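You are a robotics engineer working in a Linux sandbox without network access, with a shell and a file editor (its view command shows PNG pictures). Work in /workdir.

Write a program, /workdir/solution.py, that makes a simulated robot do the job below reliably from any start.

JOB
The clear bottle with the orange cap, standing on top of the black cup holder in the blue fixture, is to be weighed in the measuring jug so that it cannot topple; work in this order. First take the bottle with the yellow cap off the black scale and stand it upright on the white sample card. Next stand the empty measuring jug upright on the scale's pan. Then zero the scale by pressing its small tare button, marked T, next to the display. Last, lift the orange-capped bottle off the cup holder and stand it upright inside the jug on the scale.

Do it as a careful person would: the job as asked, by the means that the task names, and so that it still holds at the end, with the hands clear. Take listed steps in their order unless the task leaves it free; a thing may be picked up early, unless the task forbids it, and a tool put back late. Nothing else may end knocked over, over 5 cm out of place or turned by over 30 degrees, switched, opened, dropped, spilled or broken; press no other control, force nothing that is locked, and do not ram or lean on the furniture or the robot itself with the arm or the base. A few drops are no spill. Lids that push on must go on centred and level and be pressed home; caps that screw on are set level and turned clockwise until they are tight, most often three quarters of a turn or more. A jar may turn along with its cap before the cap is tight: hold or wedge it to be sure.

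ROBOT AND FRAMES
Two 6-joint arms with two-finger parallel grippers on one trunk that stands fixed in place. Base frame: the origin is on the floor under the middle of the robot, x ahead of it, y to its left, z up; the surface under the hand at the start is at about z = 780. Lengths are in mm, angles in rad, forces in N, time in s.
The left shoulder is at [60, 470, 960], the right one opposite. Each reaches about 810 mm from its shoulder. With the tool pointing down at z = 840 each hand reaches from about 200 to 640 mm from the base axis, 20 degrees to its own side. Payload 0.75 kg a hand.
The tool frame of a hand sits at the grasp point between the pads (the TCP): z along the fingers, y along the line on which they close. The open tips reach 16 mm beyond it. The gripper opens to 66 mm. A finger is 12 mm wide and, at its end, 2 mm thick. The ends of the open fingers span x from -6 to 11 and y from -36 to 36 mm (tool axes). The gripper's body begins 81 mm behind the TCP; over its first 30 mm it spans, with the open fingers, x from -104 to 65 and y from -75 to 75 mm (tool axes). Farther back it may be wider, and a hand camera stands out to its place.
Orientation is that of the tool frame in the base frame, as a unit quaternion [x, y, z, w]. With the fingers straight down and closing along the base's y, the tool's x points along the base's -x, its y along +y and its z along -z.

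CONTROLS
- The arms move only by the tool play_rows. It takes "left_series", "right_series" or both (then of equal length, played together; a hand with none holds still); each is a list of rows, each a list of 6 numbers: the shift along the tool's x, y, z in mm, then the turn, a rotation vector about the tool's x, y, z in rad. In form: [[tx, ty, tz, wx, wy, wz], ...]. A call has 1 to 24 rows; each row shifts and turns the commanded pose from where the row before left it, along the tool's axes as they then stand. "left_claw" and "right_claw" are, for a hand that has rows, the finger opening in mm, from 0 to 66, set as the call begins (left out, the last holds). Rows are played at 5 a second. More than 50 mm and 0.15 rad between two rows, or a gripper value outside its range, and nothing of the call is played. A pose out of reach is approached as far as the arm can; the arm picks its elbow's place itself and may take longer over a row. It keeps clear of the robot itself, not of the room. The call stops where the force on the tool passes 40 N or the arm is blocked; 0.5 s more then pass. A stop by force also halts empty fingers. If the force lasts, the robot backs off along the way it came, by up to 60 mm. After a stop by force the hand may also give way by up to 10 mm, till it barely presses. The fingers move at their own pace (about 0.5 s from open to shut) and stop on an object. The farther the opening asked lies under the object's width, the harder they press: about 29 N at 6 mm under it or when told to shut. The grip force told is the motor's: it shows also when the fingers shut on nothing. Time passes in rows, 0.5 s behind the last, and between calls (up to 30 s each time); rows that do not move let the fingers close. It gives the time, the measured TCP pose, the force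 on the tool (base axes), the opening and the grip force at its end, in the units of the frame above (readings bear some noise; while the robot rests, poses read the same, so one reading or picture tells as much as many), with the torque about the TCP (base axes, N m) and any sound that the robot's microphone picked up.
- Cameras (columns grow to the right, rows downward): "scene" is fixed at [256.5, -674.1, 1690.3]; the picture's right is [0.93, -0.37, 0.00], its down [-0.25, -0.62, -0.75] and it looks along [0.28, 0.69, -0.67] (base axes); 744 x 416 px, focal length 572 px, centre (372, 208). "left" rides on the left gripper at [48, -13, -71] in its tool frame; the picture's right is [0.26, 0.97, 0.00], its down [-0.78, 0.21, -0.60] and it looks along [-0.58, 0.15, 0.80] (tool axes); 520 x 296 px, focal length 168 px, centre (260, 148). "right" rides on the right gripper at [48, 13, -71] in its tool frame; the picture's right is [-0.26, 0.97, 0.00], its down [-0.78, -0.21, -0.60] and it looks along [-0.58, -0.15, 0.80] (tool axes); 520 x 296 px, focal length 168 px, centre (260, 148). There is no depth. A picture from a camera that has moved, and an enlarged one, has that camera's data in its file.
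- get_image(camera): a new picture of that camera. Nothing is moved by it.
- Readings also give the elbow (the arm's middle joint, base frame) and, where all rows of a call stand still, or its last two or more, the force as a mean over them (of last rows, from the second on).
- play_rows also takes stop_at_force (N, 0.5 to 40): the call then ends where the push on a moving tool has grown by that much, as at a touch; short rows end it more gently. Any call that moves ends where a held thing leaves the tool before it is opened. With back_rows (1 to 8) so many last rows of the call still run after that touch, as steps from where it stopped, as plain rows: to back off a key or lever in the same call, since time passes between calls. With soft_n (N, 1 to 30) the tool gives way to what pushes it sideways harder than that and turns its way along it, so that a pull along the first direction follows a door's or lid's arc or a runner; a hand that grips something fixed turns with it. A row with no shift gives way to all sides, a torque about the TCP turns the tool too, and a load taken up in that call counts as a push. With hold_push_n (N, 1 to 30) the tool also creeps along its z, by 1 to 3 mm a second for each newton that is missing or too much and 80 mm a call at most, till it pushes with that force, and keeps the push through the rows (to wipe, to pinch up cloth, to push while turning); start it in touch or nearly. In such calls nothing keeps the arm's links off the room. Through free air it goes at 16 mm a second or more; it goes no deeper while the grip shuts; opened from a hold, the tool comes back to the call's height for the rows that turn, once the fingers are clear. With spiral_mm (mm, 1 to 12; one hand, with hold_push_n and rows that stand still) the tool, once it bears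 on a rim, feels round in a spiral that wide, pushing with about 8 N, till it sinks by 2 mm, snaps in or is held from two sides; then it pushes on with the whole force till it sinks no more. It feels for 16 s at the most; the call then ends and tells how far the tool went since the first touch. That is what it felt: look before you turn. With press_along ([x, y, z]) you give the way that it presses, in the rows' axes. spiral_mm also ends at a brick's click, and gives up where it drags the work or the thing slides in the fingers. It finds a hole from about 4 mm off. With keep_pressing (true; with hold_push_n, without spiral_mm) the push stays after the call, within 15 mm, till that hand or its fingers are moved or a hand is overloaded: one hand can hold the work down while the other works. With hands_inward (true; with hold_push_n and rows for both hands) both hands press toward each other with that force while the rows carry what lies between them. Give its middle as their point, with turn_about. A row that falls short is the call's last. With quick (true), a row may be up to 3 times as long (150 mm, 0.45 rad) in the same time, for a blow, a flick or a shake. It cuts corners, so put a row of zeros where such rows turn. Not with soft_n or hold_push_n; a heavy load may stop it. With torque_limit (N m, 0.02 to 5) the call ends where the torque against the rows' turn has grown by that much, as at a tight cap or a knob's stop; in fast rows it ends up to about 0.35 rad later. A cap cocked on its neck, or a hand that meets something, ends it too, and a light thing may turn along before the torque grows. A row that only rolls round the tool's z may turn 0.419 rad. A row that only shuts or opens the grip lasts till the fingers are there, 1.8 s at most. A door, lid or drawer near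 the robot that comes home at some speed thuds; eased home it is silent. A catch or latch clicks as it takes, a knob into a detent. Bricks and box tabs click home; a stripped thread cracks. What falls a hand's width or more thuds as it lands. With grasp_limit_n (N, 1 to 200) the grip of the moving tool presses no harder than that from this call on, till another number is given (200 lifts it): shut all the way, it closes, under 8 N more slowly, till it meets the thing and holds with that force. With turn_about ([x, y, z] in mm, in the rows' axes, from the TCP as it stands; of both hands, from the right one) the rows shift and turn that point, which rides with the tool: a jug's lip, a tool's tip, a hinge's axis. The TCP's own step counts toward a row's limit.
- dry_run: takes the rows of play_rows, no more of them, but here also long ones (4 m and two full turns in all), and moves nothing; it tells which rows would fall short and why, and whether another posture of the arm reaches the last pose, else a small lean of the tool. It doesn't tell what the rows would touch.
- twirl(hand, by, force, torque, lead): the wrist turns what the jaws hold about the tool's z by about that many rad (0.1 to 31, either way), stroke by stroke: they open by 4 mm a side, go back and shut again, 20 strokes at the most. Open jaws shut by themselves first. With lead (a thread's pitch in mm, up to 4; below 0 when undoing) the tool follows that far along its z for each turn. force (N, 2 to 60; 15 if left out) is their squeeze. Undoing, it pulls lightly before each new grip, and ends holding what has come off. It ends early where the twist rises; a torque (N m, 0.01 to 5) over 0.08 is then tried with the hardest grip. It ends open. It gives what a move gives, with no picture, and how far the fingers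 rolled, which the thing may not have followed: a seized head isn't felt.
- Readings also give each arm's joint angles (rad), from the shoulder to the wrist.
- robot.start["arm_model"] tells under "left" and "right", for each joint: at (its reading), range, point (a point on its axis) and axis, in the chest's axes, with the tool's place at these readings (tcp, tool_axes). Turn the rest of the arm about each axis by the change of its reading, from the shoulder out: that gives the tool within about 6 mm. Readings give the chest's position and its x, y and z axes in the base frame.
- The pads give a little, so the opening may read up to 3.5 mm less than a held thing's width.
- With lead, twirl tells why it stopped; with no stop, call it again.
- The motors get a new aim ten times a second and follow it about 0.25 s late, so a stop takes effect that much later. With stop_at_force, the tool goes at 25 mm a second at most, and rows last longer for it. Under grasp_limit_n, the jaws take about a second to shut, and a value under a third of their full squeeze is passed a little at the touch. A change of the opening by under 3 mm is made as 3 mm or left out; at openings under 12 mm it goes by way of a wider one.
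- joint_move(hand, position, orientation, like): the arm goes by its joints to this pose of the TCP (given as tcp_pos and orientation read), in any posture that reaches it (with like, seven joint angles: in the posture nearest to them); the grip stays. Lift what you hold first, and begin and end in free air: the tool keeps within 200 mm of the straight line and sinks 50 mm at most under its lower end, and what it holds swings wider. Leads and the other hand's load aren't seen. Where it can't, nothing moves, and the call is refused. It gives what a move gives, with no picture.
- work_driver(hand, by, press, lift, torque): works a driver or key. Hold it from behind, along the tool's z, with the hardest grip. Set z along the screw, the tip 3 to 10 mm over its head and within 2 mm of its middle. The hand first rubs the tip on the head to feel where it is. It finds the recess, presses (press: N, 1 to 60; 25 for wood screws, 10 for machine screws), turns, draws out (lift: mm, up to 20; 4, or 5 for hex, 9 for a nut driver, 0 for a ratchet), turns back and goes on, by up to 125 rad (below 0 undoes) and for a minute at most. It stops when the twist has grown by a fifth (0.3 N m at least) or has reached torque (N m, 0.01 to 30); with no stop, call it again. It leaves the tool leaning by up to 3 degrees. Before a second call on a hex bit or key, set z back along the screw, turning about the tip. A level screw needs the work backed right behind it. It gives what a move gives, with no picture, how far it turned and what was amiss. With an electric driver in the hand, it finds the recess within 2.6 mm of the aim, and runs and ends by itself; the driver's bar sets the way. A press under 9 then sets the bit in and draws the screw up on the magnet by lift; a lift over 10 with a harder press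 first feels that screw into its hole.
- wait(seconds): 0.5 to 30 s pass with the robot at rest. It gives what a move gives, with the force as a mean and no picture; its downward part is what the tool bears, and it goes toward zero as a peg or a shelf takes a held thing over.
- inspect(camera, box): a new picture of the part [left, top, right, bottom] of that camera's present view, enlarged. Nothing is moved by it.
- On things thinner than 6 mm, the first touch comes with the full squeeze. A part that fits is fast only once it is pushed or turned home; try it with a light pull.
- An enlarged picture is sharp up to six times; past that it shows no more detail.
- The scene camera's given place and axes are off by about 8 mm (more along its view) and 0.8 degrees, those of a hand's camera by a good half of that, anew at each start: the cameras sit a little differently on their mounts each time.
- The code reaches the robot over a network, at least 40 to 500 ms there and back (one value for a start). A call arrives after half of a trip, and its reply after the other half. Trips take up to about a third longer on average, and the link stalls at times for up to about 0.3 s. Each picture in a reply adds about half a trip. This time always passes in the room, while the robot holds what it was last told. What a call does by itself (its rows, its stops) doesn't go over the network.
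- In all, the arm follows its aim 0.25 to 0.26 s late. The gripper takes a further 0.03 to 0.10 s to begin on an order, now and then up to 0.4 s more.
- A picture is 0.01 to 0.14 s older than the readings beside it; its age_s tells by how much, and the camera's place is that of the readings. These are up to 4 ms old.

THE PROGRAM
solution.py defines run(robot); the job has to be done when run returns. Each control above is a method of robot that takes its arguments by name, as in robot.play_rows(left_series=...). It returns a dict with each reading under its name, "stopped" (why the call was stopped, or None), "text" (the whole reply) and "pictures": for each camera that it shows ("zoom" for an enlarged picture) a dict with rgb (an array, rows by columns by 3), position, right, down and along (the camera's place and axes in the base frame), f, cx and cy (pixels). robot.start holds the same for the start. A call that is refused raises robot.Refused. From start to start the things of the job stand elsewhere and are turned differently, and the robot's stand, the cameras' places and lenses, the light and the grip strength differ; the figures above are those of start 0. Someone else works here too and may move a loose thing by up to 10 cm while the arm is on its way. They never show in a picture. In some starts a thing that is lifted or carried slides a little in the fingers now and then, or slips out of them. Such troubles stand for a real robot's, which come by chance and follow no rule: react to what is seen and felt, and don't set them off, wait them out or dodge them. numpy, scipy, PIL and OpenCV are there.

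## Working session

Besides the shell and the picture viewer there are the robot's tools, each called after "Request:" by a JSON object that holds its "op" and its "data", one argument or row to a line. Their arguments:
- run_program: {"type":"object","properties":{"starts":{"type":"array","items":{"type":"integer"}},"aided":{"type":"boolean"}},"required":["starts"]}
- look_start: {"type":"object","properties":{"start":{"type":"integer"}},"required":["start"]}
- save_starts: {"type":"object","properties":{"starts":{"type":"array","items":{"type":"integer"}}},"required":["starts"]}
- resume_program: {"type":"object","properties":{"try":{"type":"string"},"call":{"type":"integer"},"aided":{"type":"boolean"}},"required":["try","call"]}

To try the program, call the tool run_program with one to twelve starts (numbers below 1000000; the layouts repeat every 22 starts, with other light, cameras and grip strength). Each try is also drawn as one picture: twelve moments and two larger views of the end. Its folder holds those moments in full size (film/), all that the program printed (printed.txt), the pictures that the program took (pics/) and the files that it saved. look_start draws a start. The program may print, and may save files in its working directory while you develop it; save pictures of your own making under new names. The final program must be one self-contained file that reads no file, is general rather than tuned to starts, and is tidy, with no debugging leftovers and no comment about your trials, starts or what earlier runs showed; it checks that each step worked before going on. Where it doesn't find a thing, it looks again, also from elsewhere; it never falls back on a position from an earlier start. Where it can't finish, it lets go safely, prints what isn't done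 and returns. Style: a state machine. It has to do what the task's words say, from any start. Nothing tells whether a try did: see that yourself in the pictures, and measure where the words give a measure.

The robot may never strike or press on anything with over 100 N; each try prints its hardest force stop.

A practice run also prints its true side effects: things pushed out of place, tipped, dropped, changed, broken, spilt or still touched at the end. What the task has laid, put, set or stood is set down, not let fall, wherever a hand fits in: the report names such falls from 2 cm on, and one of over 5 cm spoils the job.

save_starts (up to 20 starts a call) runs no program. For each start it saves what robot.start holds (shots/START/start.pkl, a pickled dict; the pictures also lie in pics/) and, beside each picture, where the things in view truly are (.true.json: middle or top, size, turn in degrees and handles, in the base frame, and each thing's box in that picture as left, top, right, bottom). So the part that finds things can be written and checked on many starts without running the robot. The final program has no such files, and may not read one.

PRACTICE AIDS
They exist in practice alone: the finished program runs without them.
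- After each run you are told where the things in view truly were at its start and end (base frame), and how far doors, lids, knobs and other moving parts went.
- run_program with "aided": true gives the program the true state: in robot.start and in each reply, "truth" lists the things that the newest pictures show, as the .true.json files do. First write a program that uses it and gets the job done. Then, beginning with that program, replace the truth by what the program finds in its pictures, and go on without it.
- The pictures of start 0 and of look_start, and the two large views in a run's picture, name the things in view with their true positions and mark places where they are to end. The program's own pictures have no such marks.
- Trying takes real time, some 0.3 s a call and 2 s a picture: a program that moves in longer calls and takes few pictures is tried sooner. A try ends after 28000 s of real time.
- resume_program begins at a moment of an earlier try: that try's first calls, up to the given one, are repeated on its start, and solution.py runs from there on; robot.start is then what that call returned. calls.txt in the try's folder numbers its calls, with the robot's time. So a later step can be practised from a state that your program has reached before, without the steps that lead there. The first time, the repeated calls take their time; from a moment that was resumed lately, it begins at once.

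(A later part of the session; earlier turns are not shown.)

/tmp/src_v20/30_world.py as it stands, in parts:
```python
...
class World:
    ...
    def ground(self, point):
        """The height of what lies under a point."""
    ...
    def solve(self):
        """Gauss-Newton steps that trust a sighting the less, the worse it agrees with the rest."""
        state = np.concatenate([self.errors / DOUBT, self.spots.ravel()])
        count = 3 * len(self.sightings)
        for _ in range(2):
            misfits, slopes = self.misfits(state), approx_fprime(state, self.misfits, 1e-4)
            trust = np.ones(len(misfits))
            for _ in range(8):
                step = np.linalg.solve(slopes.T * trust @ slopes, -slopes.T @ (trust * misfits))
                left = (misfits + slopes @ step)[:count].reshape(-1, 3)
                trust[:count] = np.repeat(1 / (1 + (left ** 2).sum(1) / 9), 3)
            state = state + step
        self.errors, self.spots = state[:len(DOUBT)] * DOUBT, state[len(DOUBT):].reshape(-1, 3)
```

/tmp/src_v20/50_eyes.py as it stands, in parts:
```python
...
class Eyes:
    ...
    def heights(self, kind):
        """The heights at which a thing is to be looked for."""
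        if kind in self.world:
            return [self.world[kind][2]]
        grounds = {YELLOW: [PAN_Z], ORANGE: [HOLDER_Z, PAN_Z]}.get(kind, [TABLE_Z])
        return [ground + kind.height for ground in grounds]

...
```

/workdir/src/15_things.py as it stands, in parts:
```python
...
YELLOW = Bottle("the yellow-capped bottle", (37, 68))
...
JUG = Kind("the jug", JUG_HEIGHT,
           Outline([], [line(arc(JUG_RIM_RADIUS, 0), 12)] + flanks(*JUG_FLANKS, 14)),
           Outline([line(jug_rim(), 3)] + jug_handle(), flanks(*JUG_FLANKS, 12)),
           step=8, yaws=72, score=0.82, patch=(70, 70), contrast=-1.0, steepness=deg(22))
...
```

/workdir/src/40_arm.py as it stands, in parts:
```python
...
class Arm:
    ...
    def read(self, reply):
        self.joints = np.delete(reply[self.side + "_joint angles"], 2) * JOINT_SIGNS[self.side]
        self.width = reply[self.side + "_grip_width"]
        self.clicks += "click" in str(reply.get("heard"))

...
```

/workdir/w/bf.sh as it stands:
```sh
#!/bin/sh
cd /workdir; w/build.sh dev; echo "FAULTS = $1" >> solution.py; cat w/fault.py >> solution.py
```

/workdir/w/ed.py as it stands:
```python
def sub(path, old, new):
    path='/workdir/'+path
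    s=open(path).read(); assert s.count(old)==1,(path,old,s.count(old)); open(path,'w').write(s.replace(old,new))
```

Request:
{"op": "run_program", "data": {
  "starts": [158,167,168,169,170,171,172],
  "aided": true
}}

```text
start 158: the program ran to its end; ended at 488 s after 269 calls; force stops 0; side effects: none; picture: runs/023_start158/film.png
truly, at the start (base frame, mm): spare bottle with the yellow cap middle [398.0, -74.0, 893.0], turned -90.0 degrees; test card top [719.0, 295.0, 782.0], turned 163.0 degrees; measuring jug middle [452.0, 290.0, 852.0], turned 80.0 degrees; bench scale pan top [398.0, -74.0, 798.0], turned -90.0 degrees; bench scale tare button middle [294.0, -129.0, 799.0], slid to -0.0 (shut 0.0, open 2.0); plastic bottle middle [759.0, -265.0, 1111.0], turned -2.0 degrees; bottle cap middle [650.0, 616.0, 1000.0], turned -60.0 degrees; clamp lever middle [624.0, -295.0, 954.0], turned to 0.0 degrees (shut 0.0, open 75.0); hex key middle [520.0, -510.0, 782.0], turned -70.0 degrees; bottle cap middle [398.0, -74.0, 983.0], turned -90.0 degrees; brass thumb screw middle [636.0, -302.0, 921.0], turned to 0.0 degrees (shut 0.0, open 360.0); front hold-down finger middle [696.0, -320.0, 1019.0], turned to 0.0 degrees (shut 0.0, open 80.0)
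truly, at the end (base frame, mm): spare bottle with the yellow cap middle [722.0, 297.0, 878.0], turned -47.0 degrees; test card top [719.0, 295.0, 782.0], turned 163.0 degrees; measuring jug middle [394.0, -57.0, 870.0], turned 109.0 degrees; bench scale tare button middle [294.0, -129.0, 799.0], slid to -0.0 (shut 0.0, open 2.0); plastic bottle middle [402.0, -71.0, 897.0], turned 31.0 degrees; bottle cap middle [650.0, 616.0, 1000.0], turned -60.0 degrees
truly, parts that move: bench scale tare button slides from 0 (shut) to 2 (open) mm: -0 at the start, -0 to 2 on the way, -0 at the end; clamp lever turns from 0 (shut) to 75 (open) degrees: 0 at the start, 0 to 0 on the way, 0 at the end; brass thumb screw turns from 0 (shut) to 360 (open) degrees: 0 at the start, 0 to 0 on the way, 0 at the end; front hold-down finger turns from 0 (shut) to 80 (open) degrees: 0 at the start, 0 to 0 on the way, 0 at the end; black star knob turns from 0 (shut) to 270 (open) degrees: 0 at the start, 0 to 0 on the way, 0 at the end; front probe tip slides from 0 (shut) to 4 (open) mm: 3.2 at the start, 3.2 to 3.4 on the way, 3.4 at the end; height gauge slide slides from 0 (shut) to 190 (open) mm: 0 at the start, 0 to 0 on the way, 0 at the end; rear hold-down finger turns from 0 (shut) to 80 (open) degrees: -0 at the start, -0 to -0 on the way, -0 at the end
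The job is done.

start 167: the program ran to its end; ended at 393 s after 245 calls; force stops 0; side effects: none; picture: runs/023_start167/film.png
truly, at the start (base frame, mm): spare bottle with the yellow cap middle [398.0, -17.0, 893.0], turned -90.0 degrees; test card top [703.0, 304.0, 782.0], turned -103.0 degrees; measuring jug middle [441.0, 320.0, 852.0], turned -110.0 degrees; bench scale pan top [398.0, -17.0, 798.0], turned -90.0 degrees; bench scale tare button middle [294.0, -72.0, 799.0], slid to -0.0 (shut 0.0, open 2.0); plastic bottle middle [745.0, -248.0, 1111.0], turned -180.0 degrees; jug top [446.0, 334.0, 784.0], turned -110.0 degrees; bottle cap middle [398.0, -17.0, 983.0], turned -90.0 degrees; hex key middle [520.0, -460.0, 782.0], turned -70.0 degrees; clamp lever middle [624.0, -245.0, 954.0], turned to 0.0 degrees (shut 0.0, open 75.0)
truly, at the end (base frame, mm): spare bottle with the yellow cap middle [706.0, 305.0, 878.0], turned -49.0 degrees; test card top [703.0, 304.0, 782.0], turned -103.0 degrees; measuring jug middle [408.0, -30.0, 870.0], turned -62.0 degrees; bench scale pan top [398.0, -17.0, 798.0], turned -90.0 degrees; bench scale tare button middle [294.0, -72.0, 799.0], slid to -0.0 (shut 0.0, open 2.0); plastic bottle middle [404.0, -15.0, 897.0], turned -145.0 degrees; jug top [401.0, -17.0, 802.0], turned -62.0 degrees; spanner middle [505.0, -670.0, 784.0], turned -96.0 degrees; hex key middle [520.0, -460.0, 782.0], turned -70.0 degrees
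truly, parts that move: bench scale tare button slides from 0 (shut) to 2 (open) mm: -0 at the start, -0 to 2 on the way, -0 at the end; clamp lever turns from 0 (shut) to 75 (open) degrees: 0 at the start, 0 to 0 on the way, 0 at the end; front hold-down finger turns from 0 (shut) to 80 (open) degrees: 0 at the start, 0 to 0 on the way, 0 at the end; black star knob turns from 0 (shut) to 270 (open) degrees: 0 at the start, 0 to 0 on the way, 0 at the end; brass thumb screw turns from 0 (shut) to 360 (open) degrees: 0 at the start, 0 to 0 on the way, 0 at the end; front probe tip slides from 0 (shut) to 4 (open) mm: 3.2 at the start, 3.2 to 3.4 on the way, 3.4 at the end; rear hold-down finger turns from 0 (shut) to 80 (open) degrees: -0 at the start, -0 to -0 on the way, -0 at the end
The job is done.

start 168: the program ran to its end; ended at 370 s after 243 calls; force stops 0; side effects: none; picture: runs/023_start168/film.png
truly, at the start (base frame, mm): spare bottle with the yellow cap middle [398.0, -81.0, 893.0], turned -90.0 degrees; test card top [640.0, 300.0, 782.0], turned 56.0 degrees; measuring jug middle [389.0, 167.0, 852.0], turned -169.0 degrees; bench scale pan top [398.0, -81.0, 798.0], turned -90.0 degrees; bench scale tare button middle [294.0, -136.0, 799.0], slid to -0.0 (shut 0.0, open 2.0); plastic bottle middle [749.0, -258.0, 1111.0], turned 41.0 degrees; jug top [403.0, 170.0, 784.0], turned -169.0 degrees; bottle cap middle [650.0, 609.0, 1000.0], turned -60.0 degrees; clamp lever middle [624.0, -295.0, 954.0], turned to 0.0 degrees (shut 0.0, open 75.0); hex key middle [520.0, -510.0, 782.0], turned -70.0 degrees; bottle cap middle [398.0, -81.0, 983.0], turned -90.0 degrees; front hold-down finger middle [696.0, -320.0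, 1019.0], turned to 0.0 degrees (shut 0.0, open 80.0)
truly, at the end (base frame, mm): spare bottle with the yellow cap middle [642.0, 297.0, 878.0], turned -48.0 degrees; test card top [640.0, 300.0, 782.0], turned 56.0 degrees; measuring jug middle [392.0, -77.0, 870.0], turned 119.0 degrees; bench scale tare button middle [294.0, -136.0, 799.0], slid to -0.0 (shut 0.0, open 2.0); plastic bottle middle [405.0, -87.0, 897.0], turned 72.0 degrees; hex key middle [520.0, -510.0, 782.0], turned -70.0 degrees; spanner middle [505.0, -720.0, 784.0], turned -96.0 degrees; bottle cap middle [642.0, 297.0, 967.0], turned -48.0 degrees
truly, parts that move: bench scale tare button slides from 0 (shut) to 2 (open) mm: -0 at the start, -0 to 1.6 on the way, -0 at the end; clamp lever turns from 0 (shut) to 75 (open) degrees: 0 at the start, 0 to 0 on the way, 0 at the end; front hold-down finger turns from 0 (shut) to 80 (open) degrees: 0 at the start, 0 to 0 on the way, 0 at the end; black star knob turns from 0 (shut) to 270 (open) degrees: 0 at the start, 0 to 0 on the way, 0 at the end; front probe tip slides from 0 (shut) to 4 (open) mm: 3.2 at the start, 3.2 to 3.4 on the way, 3.4 at the end; brass thumb screw turns from 0 (shut) to 360 (open) degrees: 0 at the start, 0 to 0 on the way, 0 at the end; rear hold-down finger turns from 0 (shut) to 80 (open) degrees: -0 at the start, -0 to -0 on the way, -0 at the end
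The job is done.

start 169: the program ran to its end; ended at 456 s after 277 calls; force stops 0; side effects: none; picture: runs/023_start169/film.png
truly, at the start (base frame, mm): spare bottle with the yellow cap middle [398.0, -96.0, 893.0], turned -90.0 degrees; test card top [665.0, 262.0, 782.0], turned 111.0 degrees; measuring jug middle [425.0, 236.0, 852.0], turned 81.0 degrees; bench scale pan top [398.0, -96.0, 798.0], turned -90.0 degrees; bench scale tare button middle [294.0, -151.0, 799.0], slid to -0.0 (shut 0.0, open 2.0); plastic bottle middle [742.0, -262.0, 1111.0], turned -74.0 degrees; bottle cap middle [650.0, 594.0, 1000.0], turned -60.0 degrees; clamp lever middle [624.0, -295.0, 954.0], turned to 0.0 degrees (shut 0.0, open 75.0); bottle cap middle [398.0, -96.0, 983.0], turned -90.0 degrees; hex key middle [520.0, -510.0, 782.0], turned -70.0 degrees; front hold-down finger middle [696.0, -320.0, 1019.0], turned to 0.0 degrees (shut 0.0, open 80.0)
truly, at the end (base frame, mm): spare bottle with the yellow cap middle [665.0, 260.0, 878.0], turned -50.0 degrees; test card top [665.0, 262.0, 782.0], turned 111.0 degrees; measuring jug middle [398.0, -92.0, 870.0], turned 113.0 degrees; bench scale tare button middle [294.0, -151.0, 799.0], slid to -0.0 (shut 0.0, open 2.0); plastic bottle middle [408.0, -95.0, 897.0], turned -41.0 degrees; hex key middle [520.0, -510.0, 782.0], turned -70.0 degrees; spanner middle [505.0, -720.0, 784.0], turned -96.0 degrees
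truly, parts that move: bench scale tare button slides from 0 (shut) to 2 (open) mm: -0 at the start, -0 to 2 on the way, -0 at the end; clamp lever turns from 0 (shut) to 75 (open) degrees: 0 at the start, 0 to 0 on the way, 0 at the end; front hold-down finger turns from 0 (shut) to 80 (open) degrees: 0 at the start, 0 to 0 on the way, 0 at the end; black star knob turns from 0 (shut) to 270 (open) degrees: 0 at the start, 0 to 0 on the way, 0 at the end; front probe tip slides from 0 (shut) to 4 (open) mm: 3.3 at the start, 3.3 to 3.3 on the way, 3.3 at the end; brass thumb screw turns from 0 (shut) to 360 (open) degrees: 0 at the start, 0 to 0 on the way, 0 at the end; rear hold-down finger turns from 0 (shut) to 80 (open) degrees: -0 at the start, -0 to -0 on the way, -0 at the end; left probe tip slides from 0 (shut) to 4 (open) mm: 3 at the start, 3 to 3 on the way, 3 at the end
The job is done.

start 170: the program ran to its end; ended at 337 s after 226 calls; force stops 0; side effects: none; picture: runs/023_start170/film.png
truly, at the start (base frame, mm): spare bottle with the yellow cap middle [398.0, 70.0, 893.0], turned -90.0 degrees; test card top [648.0, 290.0, 782.0], turned -93.0 degrees; measuring jug middle [362.0, 261.0, 852.0], turned 157.0 degrees; bench scale pan top [398.0, 70.0, 798.0], turned -90.0 degrees; bench scale tare button middle [294.0, 15.0, 799.0], slid to -0.0 (shut 0.0, open 2.0); plastic bottle middle [735.0, -239.0, 1111.0], turned 68.0 degrees; jug top [375.0, 255.0, 784.0], turned 157.0 degrees; bottle cap middle [398.0, 70.0, 983.0], turned -90.0 degrees; hex key middle [520.0, -460.0, 782.0], turned -70.0 degrees; clamp lever middle [624.0, -245.0, 954.0], turned to 0.0 degrees (shut 0.0, open 75.0)
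truly, at the end (base frame, mm): spare bottle with the yellow cap middle [649.0, 290.0, 878.0], turned -57.0 degrees; test card top [648.0, 290.0, 782.0], turned -93.0 degrees; measuring jug middle [387.0, 79.0, 870.0], turned 115.0 degrees; bench scale pan top [398.0, 70.0, 798.0], turned -90.0 degrees; bench scale tare button middle [294.0, 15.0, 799.0], slid to -0.0 (shut 0.0, open 2.0); plastic bottle middle [396.0, 69.0, 897.0], turned 107.0 degrees; jug top [393.0, 66.0, 802.0], turned 115.0 degrees; spanner middle [505.0, -670.0, 784.0], turned -96.0 degrees; hex key middle [520.0, -460.0, 782.0], turned -70.0 degrees
truly, parts that move: bench scale tare button slides from 0 (shut) to 2 (open) mm: -0 at the start, -0 to 2 on the way, -0 at the end; clamp lever turns from 0 (shut) to 75 (open) degrees: 0 at the start, 0 to 0 on the way, 0 at the end; front hold-down finger turns from 0 (shut) to 80 (open) degrees: 0 at the start, 0 to 0 on the way, 0 at the end; black star knob turns from 0 (shut) to 270 (open) degrees: 0 at the start, 0 to 0 on the way, 0 at the end; brass thumb screw turns from 0 (shut) to 360 (open) degrees: 0 at the start, 0 to 0 on the way, 0 at the end; front probe tip slides from 0 (shut) to 4 (open) mm: 3.2 at the start, 3.2 to 3.4 on the way, 3.4 at the end; rear hold-down finger turns from 0 (shut) to 80 (open) degrees: -0 at the start, -0 to -0 on the way, -0 at the end
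The job is done.

start 171: the program ran to its end; ended at 483 s after 289 calls; force stops 0; side effects: none; picture: runs/023_start171/film.png
truly, at the start (base frame, mm): spare bottle with the yellow cap middle [398.0, -312.0, 893.0], turned -90.0 degrees; test card top [571.0, 70.0, 782.0], turned 114.0 degrees; measuring jug middle [287.0, -54.0, 852.0], turned -177.0 degrees; bench scale pan top [398.0, -312.0, 798.0], turned -90.0 degrees; bench scale tare button middle [294.0, -367.0, 799.0], slid to -0.0 (shut 0.0, open 2.0); plastic bottle middle [768.0, -315.0, 1111.0], turned 102.0 degrees; bottle cap middle [398.0, -312.0, 983.0], turned -90.0 degrees; bottle cap middle [650.0, 378.0, 1000.0], turned -60.0 degrees; clamp lever middle [624.0, -295.0, 954.0], turned to 0.0 degrees (shut 0.0, open 75.0); sample bottle two middle [610.0, 498.0, 875.0], turned -98.0 degrees; bench scale middle [380.0, -312.0, 789.0], turned -90.0 degrees
truly, at the end (base frame, mm): spare bottle with the yellow cap middle [573.0, 71.0, 878.0], turned -60.0 degrees; test card top [572.0, 71.0, 782.0], turned 114.0 degrees; measuring jug middle [390.0, -297.0, 870.0], turned 149.0 degrees; bench scale tare button middle [294.0, -367.0, 799.0], slid to -0.0 (shut 0.0, open 2.0); plastic bottle middle [400.0, -310.0, 897.0], turned 115.0 degrees; bottle cap middle [400.0, -310.0, 987.0], turned 115.0 degrees; hex key middle [520.0, -510.0, 782.0], turned -70.0 degrees; sample bottle two middle [610.0, 498.0, 875.0], turned -98.0 degrees; bench scale middle [380.0, -312.0, 789.0], turned -90.0 degrees; spanner middle [505.0, -720.0, 784.0], turned -96.0 degrees
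truly, parts that move: bench scale tare button slides from 0 (shut) to 2 (open) mm: -0 at the start, -0 to 2 on the way, -0 at the end; clamp lever turns from 0 (shut) to 75 (open) degrees: 0 at the start, 0 to 0 on the way, 0 at the end; front hold-down finger turns from 0 (shut) to 80 (open) degrees: 0 at the start, 0 to 0 on the way, 0 at the end; black star knob turns from 0 (shut) to 270 (open) degrees: 0 at the start, 0 to 0 on the way, 0 at the end; front probe tip slides from 0 (shut) to 4 (open) mm: 3.2 at the start, 3.2 to 3.4 on the way, 3.4 at the end; brass thumb screw turns from 0 (shut) to 360 (open) degrees: 0 at the start, 0 to 0 on the way, 0 at the end; rear hold-down finger turns from 0 (shut) to 80 (open) degrees: -0 at the start, -0 to -0 on the way, -0 at the end
The job is done.

start 172: the program ran to its end; ended at 392 s after 279 calls; force stops 0; side effects: none; picture: runs/023_start172/film.png
truly, at the start (base frame, mm): spare bottle with the yellow cap middle [398.0, -202.0, 893.0], turned -90.0 degrees; test card top [582.0, 239.0, 782.0], turned -8.0 degrees; measuring jug middle [375.0, 41.0, 852.0], turned -168.0 degrees; bench scale pan top [398.0, -202.0, 798.0], turned -90.0 degrees; bench scale tare button middle [294.0, -257.0, 799.0], slid to -0.0 (shut 0.0, open 2.0); plastic bottle middle [744.0, -256.0, 1111.0], turned -106.0 degrees; jug top [389.0, 44.0, 784.0], turned -168.0 degrees; bottle cap middle [398.0, -202.0, 983.0], turned -90.0 degrees; bottle cap middle [650.0, 488.0, 1000.0], turned -60.0 degrees; clamp lever middle [624.0, -295.0, 954.0], turned to 0.0 degrees (shut 0.0, open 75.0); hex key middle [520.0, -510.0, 782.0], turned -70.0 degrees; brass thumb screw middle [636.0, -302.0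, 921.0], turned to 0.0 degrees (shut 0.0, open 360.0); front hold-down finger middle [696.0, -320.0, 1019.0], turned to 0.0 degrees (shut 0.0, open 80.0); tall bottle middle [650.0, 488.0, 893.0], turned -60.0 degrees; sample bottle two middle [610.0, 608.0, 875.0], turned -98.0 degrees
truly, at the end (base frame, mm): spare bottle with the yellow cap middle [583.0, 240.0, 878.0], turned -51.0 degrees; test card top [582.0, 239.0, 782.0], turned -8.0 degrees; measuring jug middle [397.0, -187.0, 870.0], turned 115.0 degrees; bench scale tare button middle [294.0, -257.0, 799.0], slid to -0.0 (shut 0.0, open 2.0); plastic bottle middle [409.0, -198.0, 897.0], turned -85.0 degrees; bottle cap middle [650.0, 488.0, 1000.0], turned -60.0 degrees; sample bottle two middle [610.0, 608.0, 875.0], turned -98.0 degrees; sample bottle one middle [610.0, 718.0, 875.0], turned -80.0 degrees; tall bottle middle [650.0, 488.0, 893.0], turned -60.0 degrees
truly, parts that move: bench scale tare button slides from 0 (shut) to 2 (open) mm: -0 at the start, -0 to 2 on the way, -0 at the end; clamp lever turns from 0 (shut) to 75 (open) degrees: 0 at the start, 0 to 0 on the way, 0 at the end; brass thumb screw turns from 0 (shut) to 360 (open) degrees: 0 at the start, 0 to 0 on the way, 0 at the end; front hold-down finger turns from 0 (shut) to 80 (open) degrees: 0 at the start, 0 to 0 on the way, 0 at the end; front probe tip slides from 0 (shut) to 4 (open) mm: 3.2 at the start, 3.2 to 3.4 on the way, 3.4 at the end; black star knob turns from 0 (shut) to 270 (open) degrees: 0 at the start, 0 to 0 on the way, 0 at the end; left probe tip slides from 0 (shut) to 4 (open) mm: 3 at the start, 3 to 3 on the way, 3 at the end; rear hold-down finger turns from 0 (shut) to 80 (open) degrees: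 -0 at the start, -0 to -0 on the way, -0 at the end
The job is done.
```

```bash
cd /workdir; python3 w/rep.py 023 | cut -c1-450; python3 w/t12.py 023
```

```text
023_start158 Y4 J3 O3 calibrate@13 apY@46 pk li ca pd apJ@85 pk li ca TILT J 8 in carry SLID J [10, 0, -5, 6, -1] pd apJ@122 pk li ca pd aim@161 tare@178 <click> apO@201 pk li ca pd review@264 "ok" t488 n269 cpu85 Fmax23
023_start167 Y3 J3 O3 calibrate@13 apY@42 pk li ca pd apJ@81 pk MOVED J in pick_up [21, -53, 0, -1, 0] apJ@90 pk li ca pd aim@133 tare@149 <click> apO@167 pk li ca pd review@236 "ok" t393 n245 cpu76 Fmax23
023_start168 Y4 J9 O7 calibrate@14 apY@46 pk li ca pd apJ@86 pk TILT J 5 in pick_up li ca pd aim@126 tare@141 <click> apO@163 pk li ca pd review@234 "ok" t370 n243 cpu82 Fmax23
023_start169 Y1 J11 O13 calibrate@13 search@43 apY@63 pk li ca pd apJ@99 apJ@105 pk MOVED J in pick_up [-53, 35, 0, 1, 0] apJ@115 pk li TILT J 10 in lift SLID J [18, -1, -17, 9, 0] ca pd aim@153 tare@169 <click> apO@193 pk li ca pd review@268 "ok" t456 n277 cpu96 Fmax27
023_start170 Y0 J7 O4 calibrate@13 apY@42 pk li ca pd apJ@76 pk MOVED J in pick_up [82, 55, 0, -1, 0] apJ@85 pk li ca SLID J [3, -1, -9, 0, 0] pd aim@117 tare@134 <click> apO@154 pk li ca pd review@222 "ok" t337 n226 cpu71 Fmax25
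023_start171 Y3 J9 O5 calibrate@13 apY@41 pk li SLID Y [2, 1, -6, 3, 1] ca pd apY@95 pk li ca pd apJ@139 pk li ca pd aim@177 tare@192 <click> apO@214 pk li ca pd review@278 "ok" t483 n289 cpu99 Fmax30
023_start172 Y1 J4 O8 calibrate@13 search@44 apY@65 pk li ca pd apJ@124 pk li ca pd aim@167 tare@181 <click> apO@202 pk li ca pd review@270 "ok" t392 n279 cpu89 Fmax23
023_start158 l p42 t-60 > t0 fl 1 w 4.2 tilt 2.5 before [-2. 55.] touch [ 8. 55.] after [16. 53.]
023_start167 l p30 t-75 > t0 fl -1 w 3.2 tilt 1.0 before [-0. 60.] touch [-4. 62.] after [-4. 60.]
023_start168 l p42 t15 > t-45 fl 1 w 3.9 tilt 5.0 before [-1. 57.] touch [ 9. 59.] after [ 8. 62.]
023_start169 l p42 t-45 > t0 fl 1 w 4.3 tilt 9.0 before [ 1. 58.] touch [17. 57.] after [14. 57.]
023_start170 l p0 t-30 > t-45 fl 1 w 2.5 tilt 0.5 before [-2. 57.] touch [ 2. 52.] after [ 2. 52.]
023_start171 r p0 t-15 > t-15 fl 1 w 2.3 tilt 1.0 before [-3. 59.] touch [-4. 57.] after [-2. 56.]
023_start172 r p30 t0 > t-60 fl -1 w 4.2 tilt 1.0 before [-1. 60.] touch [ 5. 57.] after [ 5. 57.]
```

```bash
cd /workdir; awk '/^== pick_up Y/{p=1} /^== approach J/{p=0} p' runs/023_start171/log.txt | grep -v "^    new\|^    err" | cut -c1-190 | head -90
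```

```text
== pick_up Y t=89 call=47 cpu=48 
   glide r [401.0, -312.0, 1002.0] p70 t0 miss [0.1 2.  6.1] w 66.1 c 50 q3 2.55 F 11
   glide r [401.0, -312.0, 1002.0] p70 t0 miss [ 1.1 -0.7 -1.3] w 66.1 c 51 q3 2.56 F 7
  look None c 53 seen  Ys+1.25/1.0 Yz-0.79/1.0 Ys-0.28/1.0
    at S[296, -302, 798, 2] C[572, 74, 782, 298] J[304, -51, 925, 186] Y[403, -311, 965, 0] O[769, -305, 1199, 0]
   glide r [401.0, -312.0, 980.0] p70 t0 miss [-0.2 -0.9 -1.1] w 66.1 c 54 q3 2.6 F 7
   glide r [401.0, -312.0, 968.0] p70 t0 miss [-0.9 -0.2  0.9] w 66.1 c 55 q3 2.62 F 9
      inhand Y [-2, 1, -76, 0, 37] tcp [400.0, -311.0, 970.0] t 102.5 c 56 gf 33.0
   claw 0.0 37.2 miss [-1.   0.4  1.2]
== lift Y t=102 call=56 cpu=48 
      truth Y [400.0, -310.0, 926.0, -89.0, 3.0, 828.0] 
      inhand Y [0, 2, -82, 3, 38] tcp [400.0, -312.0, 1008.0] t 105.0 c 57 gf 32.9
   glide r [401.0, -312.0, 1008.0] p70 t0 miss [-1.   0.3 -0.2] w 37.6 c 57 q3 2.55 F 12
== carry Y t=105 call=57 cpu=48 
      truth Y [400.0, -310.0, 943.0, -89.0, 3.0, 844.0] 
   glide r [401.0, -312.0, 1025.0] p70 t0 miss [-0.2 -0.2 -0.1] w 37.6 c 58 q3 2.51 F 12
      truth Y [401.0, -306.0, 942.0, -89.0, 4.0, 844.0] 
      truth Y [411.0, -285.0, 941.0, -87.0, 3.0, 843.0] 
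      truth Y [430.0, -238.0, 940.0, -82.0, 3.0, 841.0] 
      truth Y [456.0, -174.0, 937.0, -73.0, 3.0, 839.0] 
      truth Y [485.0, -103.0, 934.0, -69.0, 3.0, 836.0] 
      truth Y [514.0, -36.0, 932.0, -66.0, 3.0, 834.0] 
      inhand Y [-2, 2, -86, 3, 37] tcp [517.0, -36.0, 1018.0] t 113.0 c 64 gf 30.9
      truth Y [533.0, 21.0, 930.0, -64.0, 3.0, 832.0] 
      inhand Y [-3, 5, -86, 3, 37] tcp [538.0, 19.0, 1016.0] t 114.2 c 65 gf 31.1
      truth Y [540.0, 30.0, 969.0, -64.0, 3.0, 871.0] 
      truth Y [546.0, 39.0, 933.0, -64.0, 3.0, 835.0] 
      truth Y [546.0, 47.0, 970.0, -63.0, 3.0, 872.0] 
      truth Y [552.0, 56.0, 934.0, -63.0, 3.0, 836.0] 
   glide r [556.0, 56.0, 1025.0] p70 t0 miss [ 0.7 -0.5 -4.4] w 36.9 c 69 q3 1.0 F 19
  look None c 70 seen CJO Ss-0.95/1.0
    at S[296, -302, 798, 2] C[572, 74, 782, 298] J[304, -51, 925, 186] O[769, -305, 1199, 0]
== put_down Y t=122 call=70 cpu=49 
      truth Y [553.0, 60.0, 952.0, -63.0, 4.0, 854.0] 
      truth Y [556.0, 67.0, 911.0, -63.0, 4.0, 813.0] 
   glide r [563.0, 64.0, 997.0] p70 t0 miss [-2.2  1.2  1.1] w 36.9 c 72 q3 0.97 F 12
      truth Y [559.0, 69.0, 933.0, -63.0, 3.0, 834.0] 
      truth Y [561.0, 77.0, 892.0, -62.0, 3.0, 794.0] 
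   glide r [571.0, 72.0, 983.0] p70 t0 miss [-3.9  2.8 -3.6] w 36.9 c 74 q3 0.89 F 21
 - release t=131 call=74
      truth Y [562.0, 77.0, 891.0, -62.0, 3.0, 792.0] 
      truth Y [562.0, 77.0, 888.0, -62.0, 3.0, 790.0] 
      truth Y [563.0, 77.0, 885.0, -62.0, 3.0, 787.0] 
      truth Y [563.0, 77.0, 882.0, -62.0, 3.0, 784.0] 
      truth Y [563.0, 77.0, 879.0, -62.0, 3.0, 781.0] 
   touch r [571.0, 72.0, 962.0] p70 t0 miss [-2.9  3.2  4.3] w 36.9 c 81 F 8
   relax [568.0, 76.0, 966.0] p70 t0 miss [ 0.4 -0.   0.7]
    put Y [569.5  77.  965.5  22.2]
      truth Y [570.0, 86.0, 878.0, -59.0, 1.0, 783.0] 
   claw 38.9 40.7 miss [-0.7  1.2  1.4]
   claw 43.9 43.7 miss [-0.6  1.1  1.1]
   claw 66.0 65.7 miss [-0.3  1.2  2.1]
   glide r [559.0, 66.0, 1000.0] p70 t0 miss [0.4 3.1 9.7] w 65.7 c 87 q3 0.95 F 16
   glide r [524.0, 28.0, 1019.0] p70 t0 miss [0.6 0.2 4.4] w 65.7 c 92 q3 1.3 F 22
    put Y [571.2  90.1 965.5   0. ]
  look right c 95 seen JYO Ss-1.03/1.0 Cs-1.47/1.0 Ys+2.01/1.0 Yz+1.30/1.0 Yh+1.15/1.0
    at S[296, -302, 798, 2] C[572, 73, 782, 298] J[304, -51, 925, 186] Y[571, 89, 965, 0] O[768, -305, 1199, 0]
== approach Y t=157 call=95 cpu=52 
   glide r [353.0, -155.0, 1120.0] p70 t0 miss [-1.5 -3.9  8.8] w 65.7 c 99 q3 2.13 F 22
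   jump r [278.0, -571.0, 1120.0] p0 t0 miss [0.2 0.7 1.5]
   jump l [405.0, 213.0, 1120.0] p45 t0 miss [-0.2  0.5 -0.4]
   glide l [539.0, 113.0, 1042.0] p45 t0 miss [ 0.1  0.5 -0.7] w 66.1 c 102 q3 1.36 F 20
  look left c 104 seen YO Ss-1.01/1.0 Cs-1.72/1.0 Js-0.63/1.0 Ch-0.54/0.5 Yh+1.60/1.0 Oh-0.00/0.0
    at S[295, -303, 798, 2] C[572, 73, 782, 298] J[304, -51, 925, 186] Y[570, 89, 965, 0] O[768, -305, 1199, 0]
== pick_up Y t=175 call=104 cpu=55 
   glide l [570.0, 89.0, 1003.0] p45 t0 miss [-0.1 -0.4 -0.1] w 66.1 c 105 q3 1.24 F 20
  look None c 106 seen  Ys-0.81/1.0
    at S[295, -303, 798, 2] C[572, 73, 782, 298] J[304, -51, 925, 186] Y[570, 89, 965, 0] O[768, -305, 1199, 0]
   glide l [570.0, 89.0, 981.0] p45 t0 miss [ 0.2 -0.8 -0.9] w 66.1 c 107 q3 1.28 F 8
   glide l [570.0, 89.0, 969.0] p45 t0 miss [0.4 1.1 0.8] w 66.1 c 108 q3 1.31 F 8
      truth Y [571.0, 88.0, 878.0, -58.0, 1.0, 782.0] 
      inhand Y [2, -1, -91, 1, 40] tcp [570.0, 90.0, 969.0] t 185.6 c 109 gf 33.9
   claw 0.0 40.3 miss [0.5 1.3 0.3]
== lift Y t=186 call=109 cpu=55 
      truth Y [568.0, 88.0, 903.0, -59.0, 1.0, 806.0] 
      inhand Y [-1, -1, -91, 1, 40] tcp [569.0, 88.0, 994.0] t 187.7 c 110 gf 33.2
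   glide l [570.0, 89.0, 1009.0] p45 t0 miss [ -0.4  -0.6 -15.2] w 40.3 c 110 q3 1.23 F 10
      truth Y [571.0, 87.0, 920.0, -58.0, 1.0, 824.0] 
   glide l [570.0, 89.0, 1009.0] p45 t0 miss [ 0.4 -0.7  2.9] w 40.3 c 111 q3 1.22 F 14
== carry Y t=189 call=111 cpu=55 
      truth Y [570.0, 87.0, 924.0, -59.0, 0.0, 828.0] 
      truth Y [571.0, 89.0, 934.0, -58.0, 1.0, 838.0] 
   glide l [570.0, 89.0, 1025.0] p45 t0 miss [1.4 2.3 0.2] w 40.3 c 113 q3 1.18 F 9
      truth Y [569.0, 84.0, 955.0, -59.0, 1.0, 858.0] 
      truth Y [573.0, 71.0, 935.0, -59.0, 1.0, 839.0] 
   glide l [571.0, 74.0, 1025.0] p45 t0 miss [ 1.5 -0.6  0.5] w 40.3 c 115 q3 1.11 F 22
  look None c 116 seen O Ss-1.02/1.0 Cs-2.26/1.0 Js-0.81/1.0
    at S[295, -303, 798, 2] C[572, 73, 782, 298] J[304, -51, 925, 186] O[768, -305, 1199, 0]
== put_down Y t=195 call=116 cpu=57 
      truth Y [570.0, 73.0, 905.0, -60.0, 0.0, 809.0] 
```

```bash
cd /workdir; cat w/t12.py; python3 w/t12.py 017 018 019 020 2>&1 | awk '{print $3, $10, $12, $1, $8}' | sort | awk '{printf "%s w%s t%s f%s %s | ", $1,$2,$3,$5,substr($4,1,3) substr($4,10)} END {print ""}' | fold -w 220; python3 w/rep.py 017 018 019 020 022 | grep -o "^[0-9_a-z]*\|SLID . \[[^]]*\]" | tr '\n' ' ' | grep -o "[0-9]*_start[0-9]* \(SLID . \[[^]]*\] \)\+"
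```

```text
import glob,re,ast,sys,numpy as np
for d in sorted(sum((glob.glob(f'runs/{a}*') for a in sys.argv[1:]),[])):
    L=open(d+'/log.txt').read().split('\n')
    ph=st='';o=[];T={};tl=[];first=None
    P=lambda x:np.array(ast.literal_eval(x[x.index('['):x.index(']')+1]))
    ax=lambda v:v[:2]-14.5*np.array([np.cos(np.radians(v[3])),np.sin(np.radians(v[3]))])
    for l in L:
        if l.startswith('=='):
            if ph=='put_down' and st=='J': break
            w=l.split();ph,st=w[1],w[2]
        if l.startswith('      truth'): T[l.split()[1]]=P(l)
        if st!='J': continue
        if l.startswith('   glide'):
            g=l
            if ph=='pick_up': g0=l;J0=T['J']
            if ph=='put_down' and first is None: pass
        if l.startswith('      truth J') and ph in('lift','carry'): tl.append(P(l)[4])
        if l.startswith('   claw 0'): w0=float(l.split()[2])
        if l.startswith('   relax'): g1=l;J1=T['J']
    def rel(g,J):
        t=P(g); side=1 if ' l ' in g0 else -1
        h=np.arctan2(t[1]-470*side,t[0]-60)+np.radians(float(re.search(r' t(-?\d+)',g).group(1)))
        r=ax(J)-t[:2]; return np.array([r@[np.cos(h),np.sin(h)],r@[-np.sin(h),np.cos(h)]])
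    a,b,c=rel(g0,J0),rel(g1,J1),rel(g1,T['J'])
    s=np.sign(a[1])
    print(d[5:],g0.split()[1],re.search(r'p\d+ t-?\d+',g0).group(0),'>',re.search(r't-?\d+',g1).group(0),'fl',int(s),'w',w0,'tilt',np.median(tl),'before',(a*[1,s]).round(),'touch',(b*[1,s]).round(),'after',(c*[1,s]).round())
 w3.5 t0.0 f1 019142 | p0 w3.5 t1.0 f1 017105 | p0 w3.6 t0.0 f1 017104 | p0 w3.7 t1.5 f1 020149 | p15 w2.3 t1.0 f-1 019129 | p15 w2.4 t1.0 f-1 018123 | p15 w2.4 t2.0 f-1 017107 | p15 w2.4 t2.0 f-1 020151 | p15 w2.5 t1.0 
f-1 017101 | p15 w2.5 t4.0 f1 020154 | p15 w2.7 t2.0 f1 019132 | p15 w3.5 t2.0 f1 018128 | p15 w3.5 tnan f1 018129 | p30 w2.5 t1.0 f1 019131 | p30 w2.7 t2.0 f1 017108 | p30 w2.9 t2.0 f1 020153 | p30 w3.2 t3.0 f-1 017103 
| p30 w3.3 t4.0 f-1 018125 | p30 w3.6 t5.0 f1 020145 | p30 w4.0 t1.0 f1 017109 | p30 w4.0 t1.0 f1 018124 | p30 w4.0 t2.5 f-1 017106 | p30 w4.0 t3.0 f1 018121 | p30 w4.1 t1.0 f1 017102 | p30 w4.1 t1.0 f1 019135 | p30 w4.1
 t1.0 f1 020144 | p30 w4.2 t1.0 f-1 020150 | p30 w4.3 t1.0 f-1 019137 | p30 w4.4 t1.0 f1 018122 | p30 w4.6 t0.5 f1 017100 | p30 w4.6 t1.0 f-1 017115 | p30 w4.6 tnan f-1 018107 | p30 w4.9 t2.0 f1 020143 | p42 w3.5 t3.0 f-
1 019133 | p42 w3.6 t3.0 f-1 019139 | p42 w5.1 t1.0 f1 018130 | p42 w5.1 t1.0 f1 019130 | p42 w5.2 t4.0 f1 020146 | p42 w5.4 t6.0 f1 020152 | p42 w5.6 t2.0 f-1 019140 | p42 w5.7 t1.0 f-1 017112 | p42 w5.8 t1.0 f-1 019134
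 | p42 w5.8 t2.0 f-1 020147 | ret.dtype.type(ret wret t f  | 
018_start125 SLID O [1, -11, 1, 0, 0] 
018_start126 SLID Y [1, -1, -7, 0, 0] 
019_start126 SLID J [0, -2, -11, 0, 0] SLID J [3, -2, -6, 0, 0] 
019_start137 SLID Y [-1, 2, -6, 0, 0] 
020_start143 SLID J [3, -2, -19, 1, -1] 
020_start150 SLID J [3, 10, 0, 0, 0] 
022_start155 SLID Y [0, 0, 7, 0, 0] 
022_start156 SLID J [0, 2, 9, 0, 0] 
022_start157 SLID O [2, 9, 2, -1, 0] 
022_start159 SLID Y [-1, 8, -3, 2, 0] SLID J [7, -1, -10, 1, -1] 
022_start161 SLID J [11, -2, -6, 5, -1] 
022_start165 SLID J [5, 4, -5, 4, -1] 
022_start166 SLID J [-1, -1, -9, 0, 0] 
```

```bash
cd /workdir; python3 - <<'EOF'
exec(open('/workdir/w/ed.py').read())
sub('src/30_world.py','''rest."""
        state = np.concatenate''','''rest."""
        for kind in self.spot_of.keys() & {YELLOW, JUG}:
            self.heights[self.spot_of[kind]] = self.ground(self[kind]) + kind.height
        state = np.concatenate''')
EOF
w/bf.sh "{171:'blindS',173:'blindS'}"
```

```text
1773 solution.py
```

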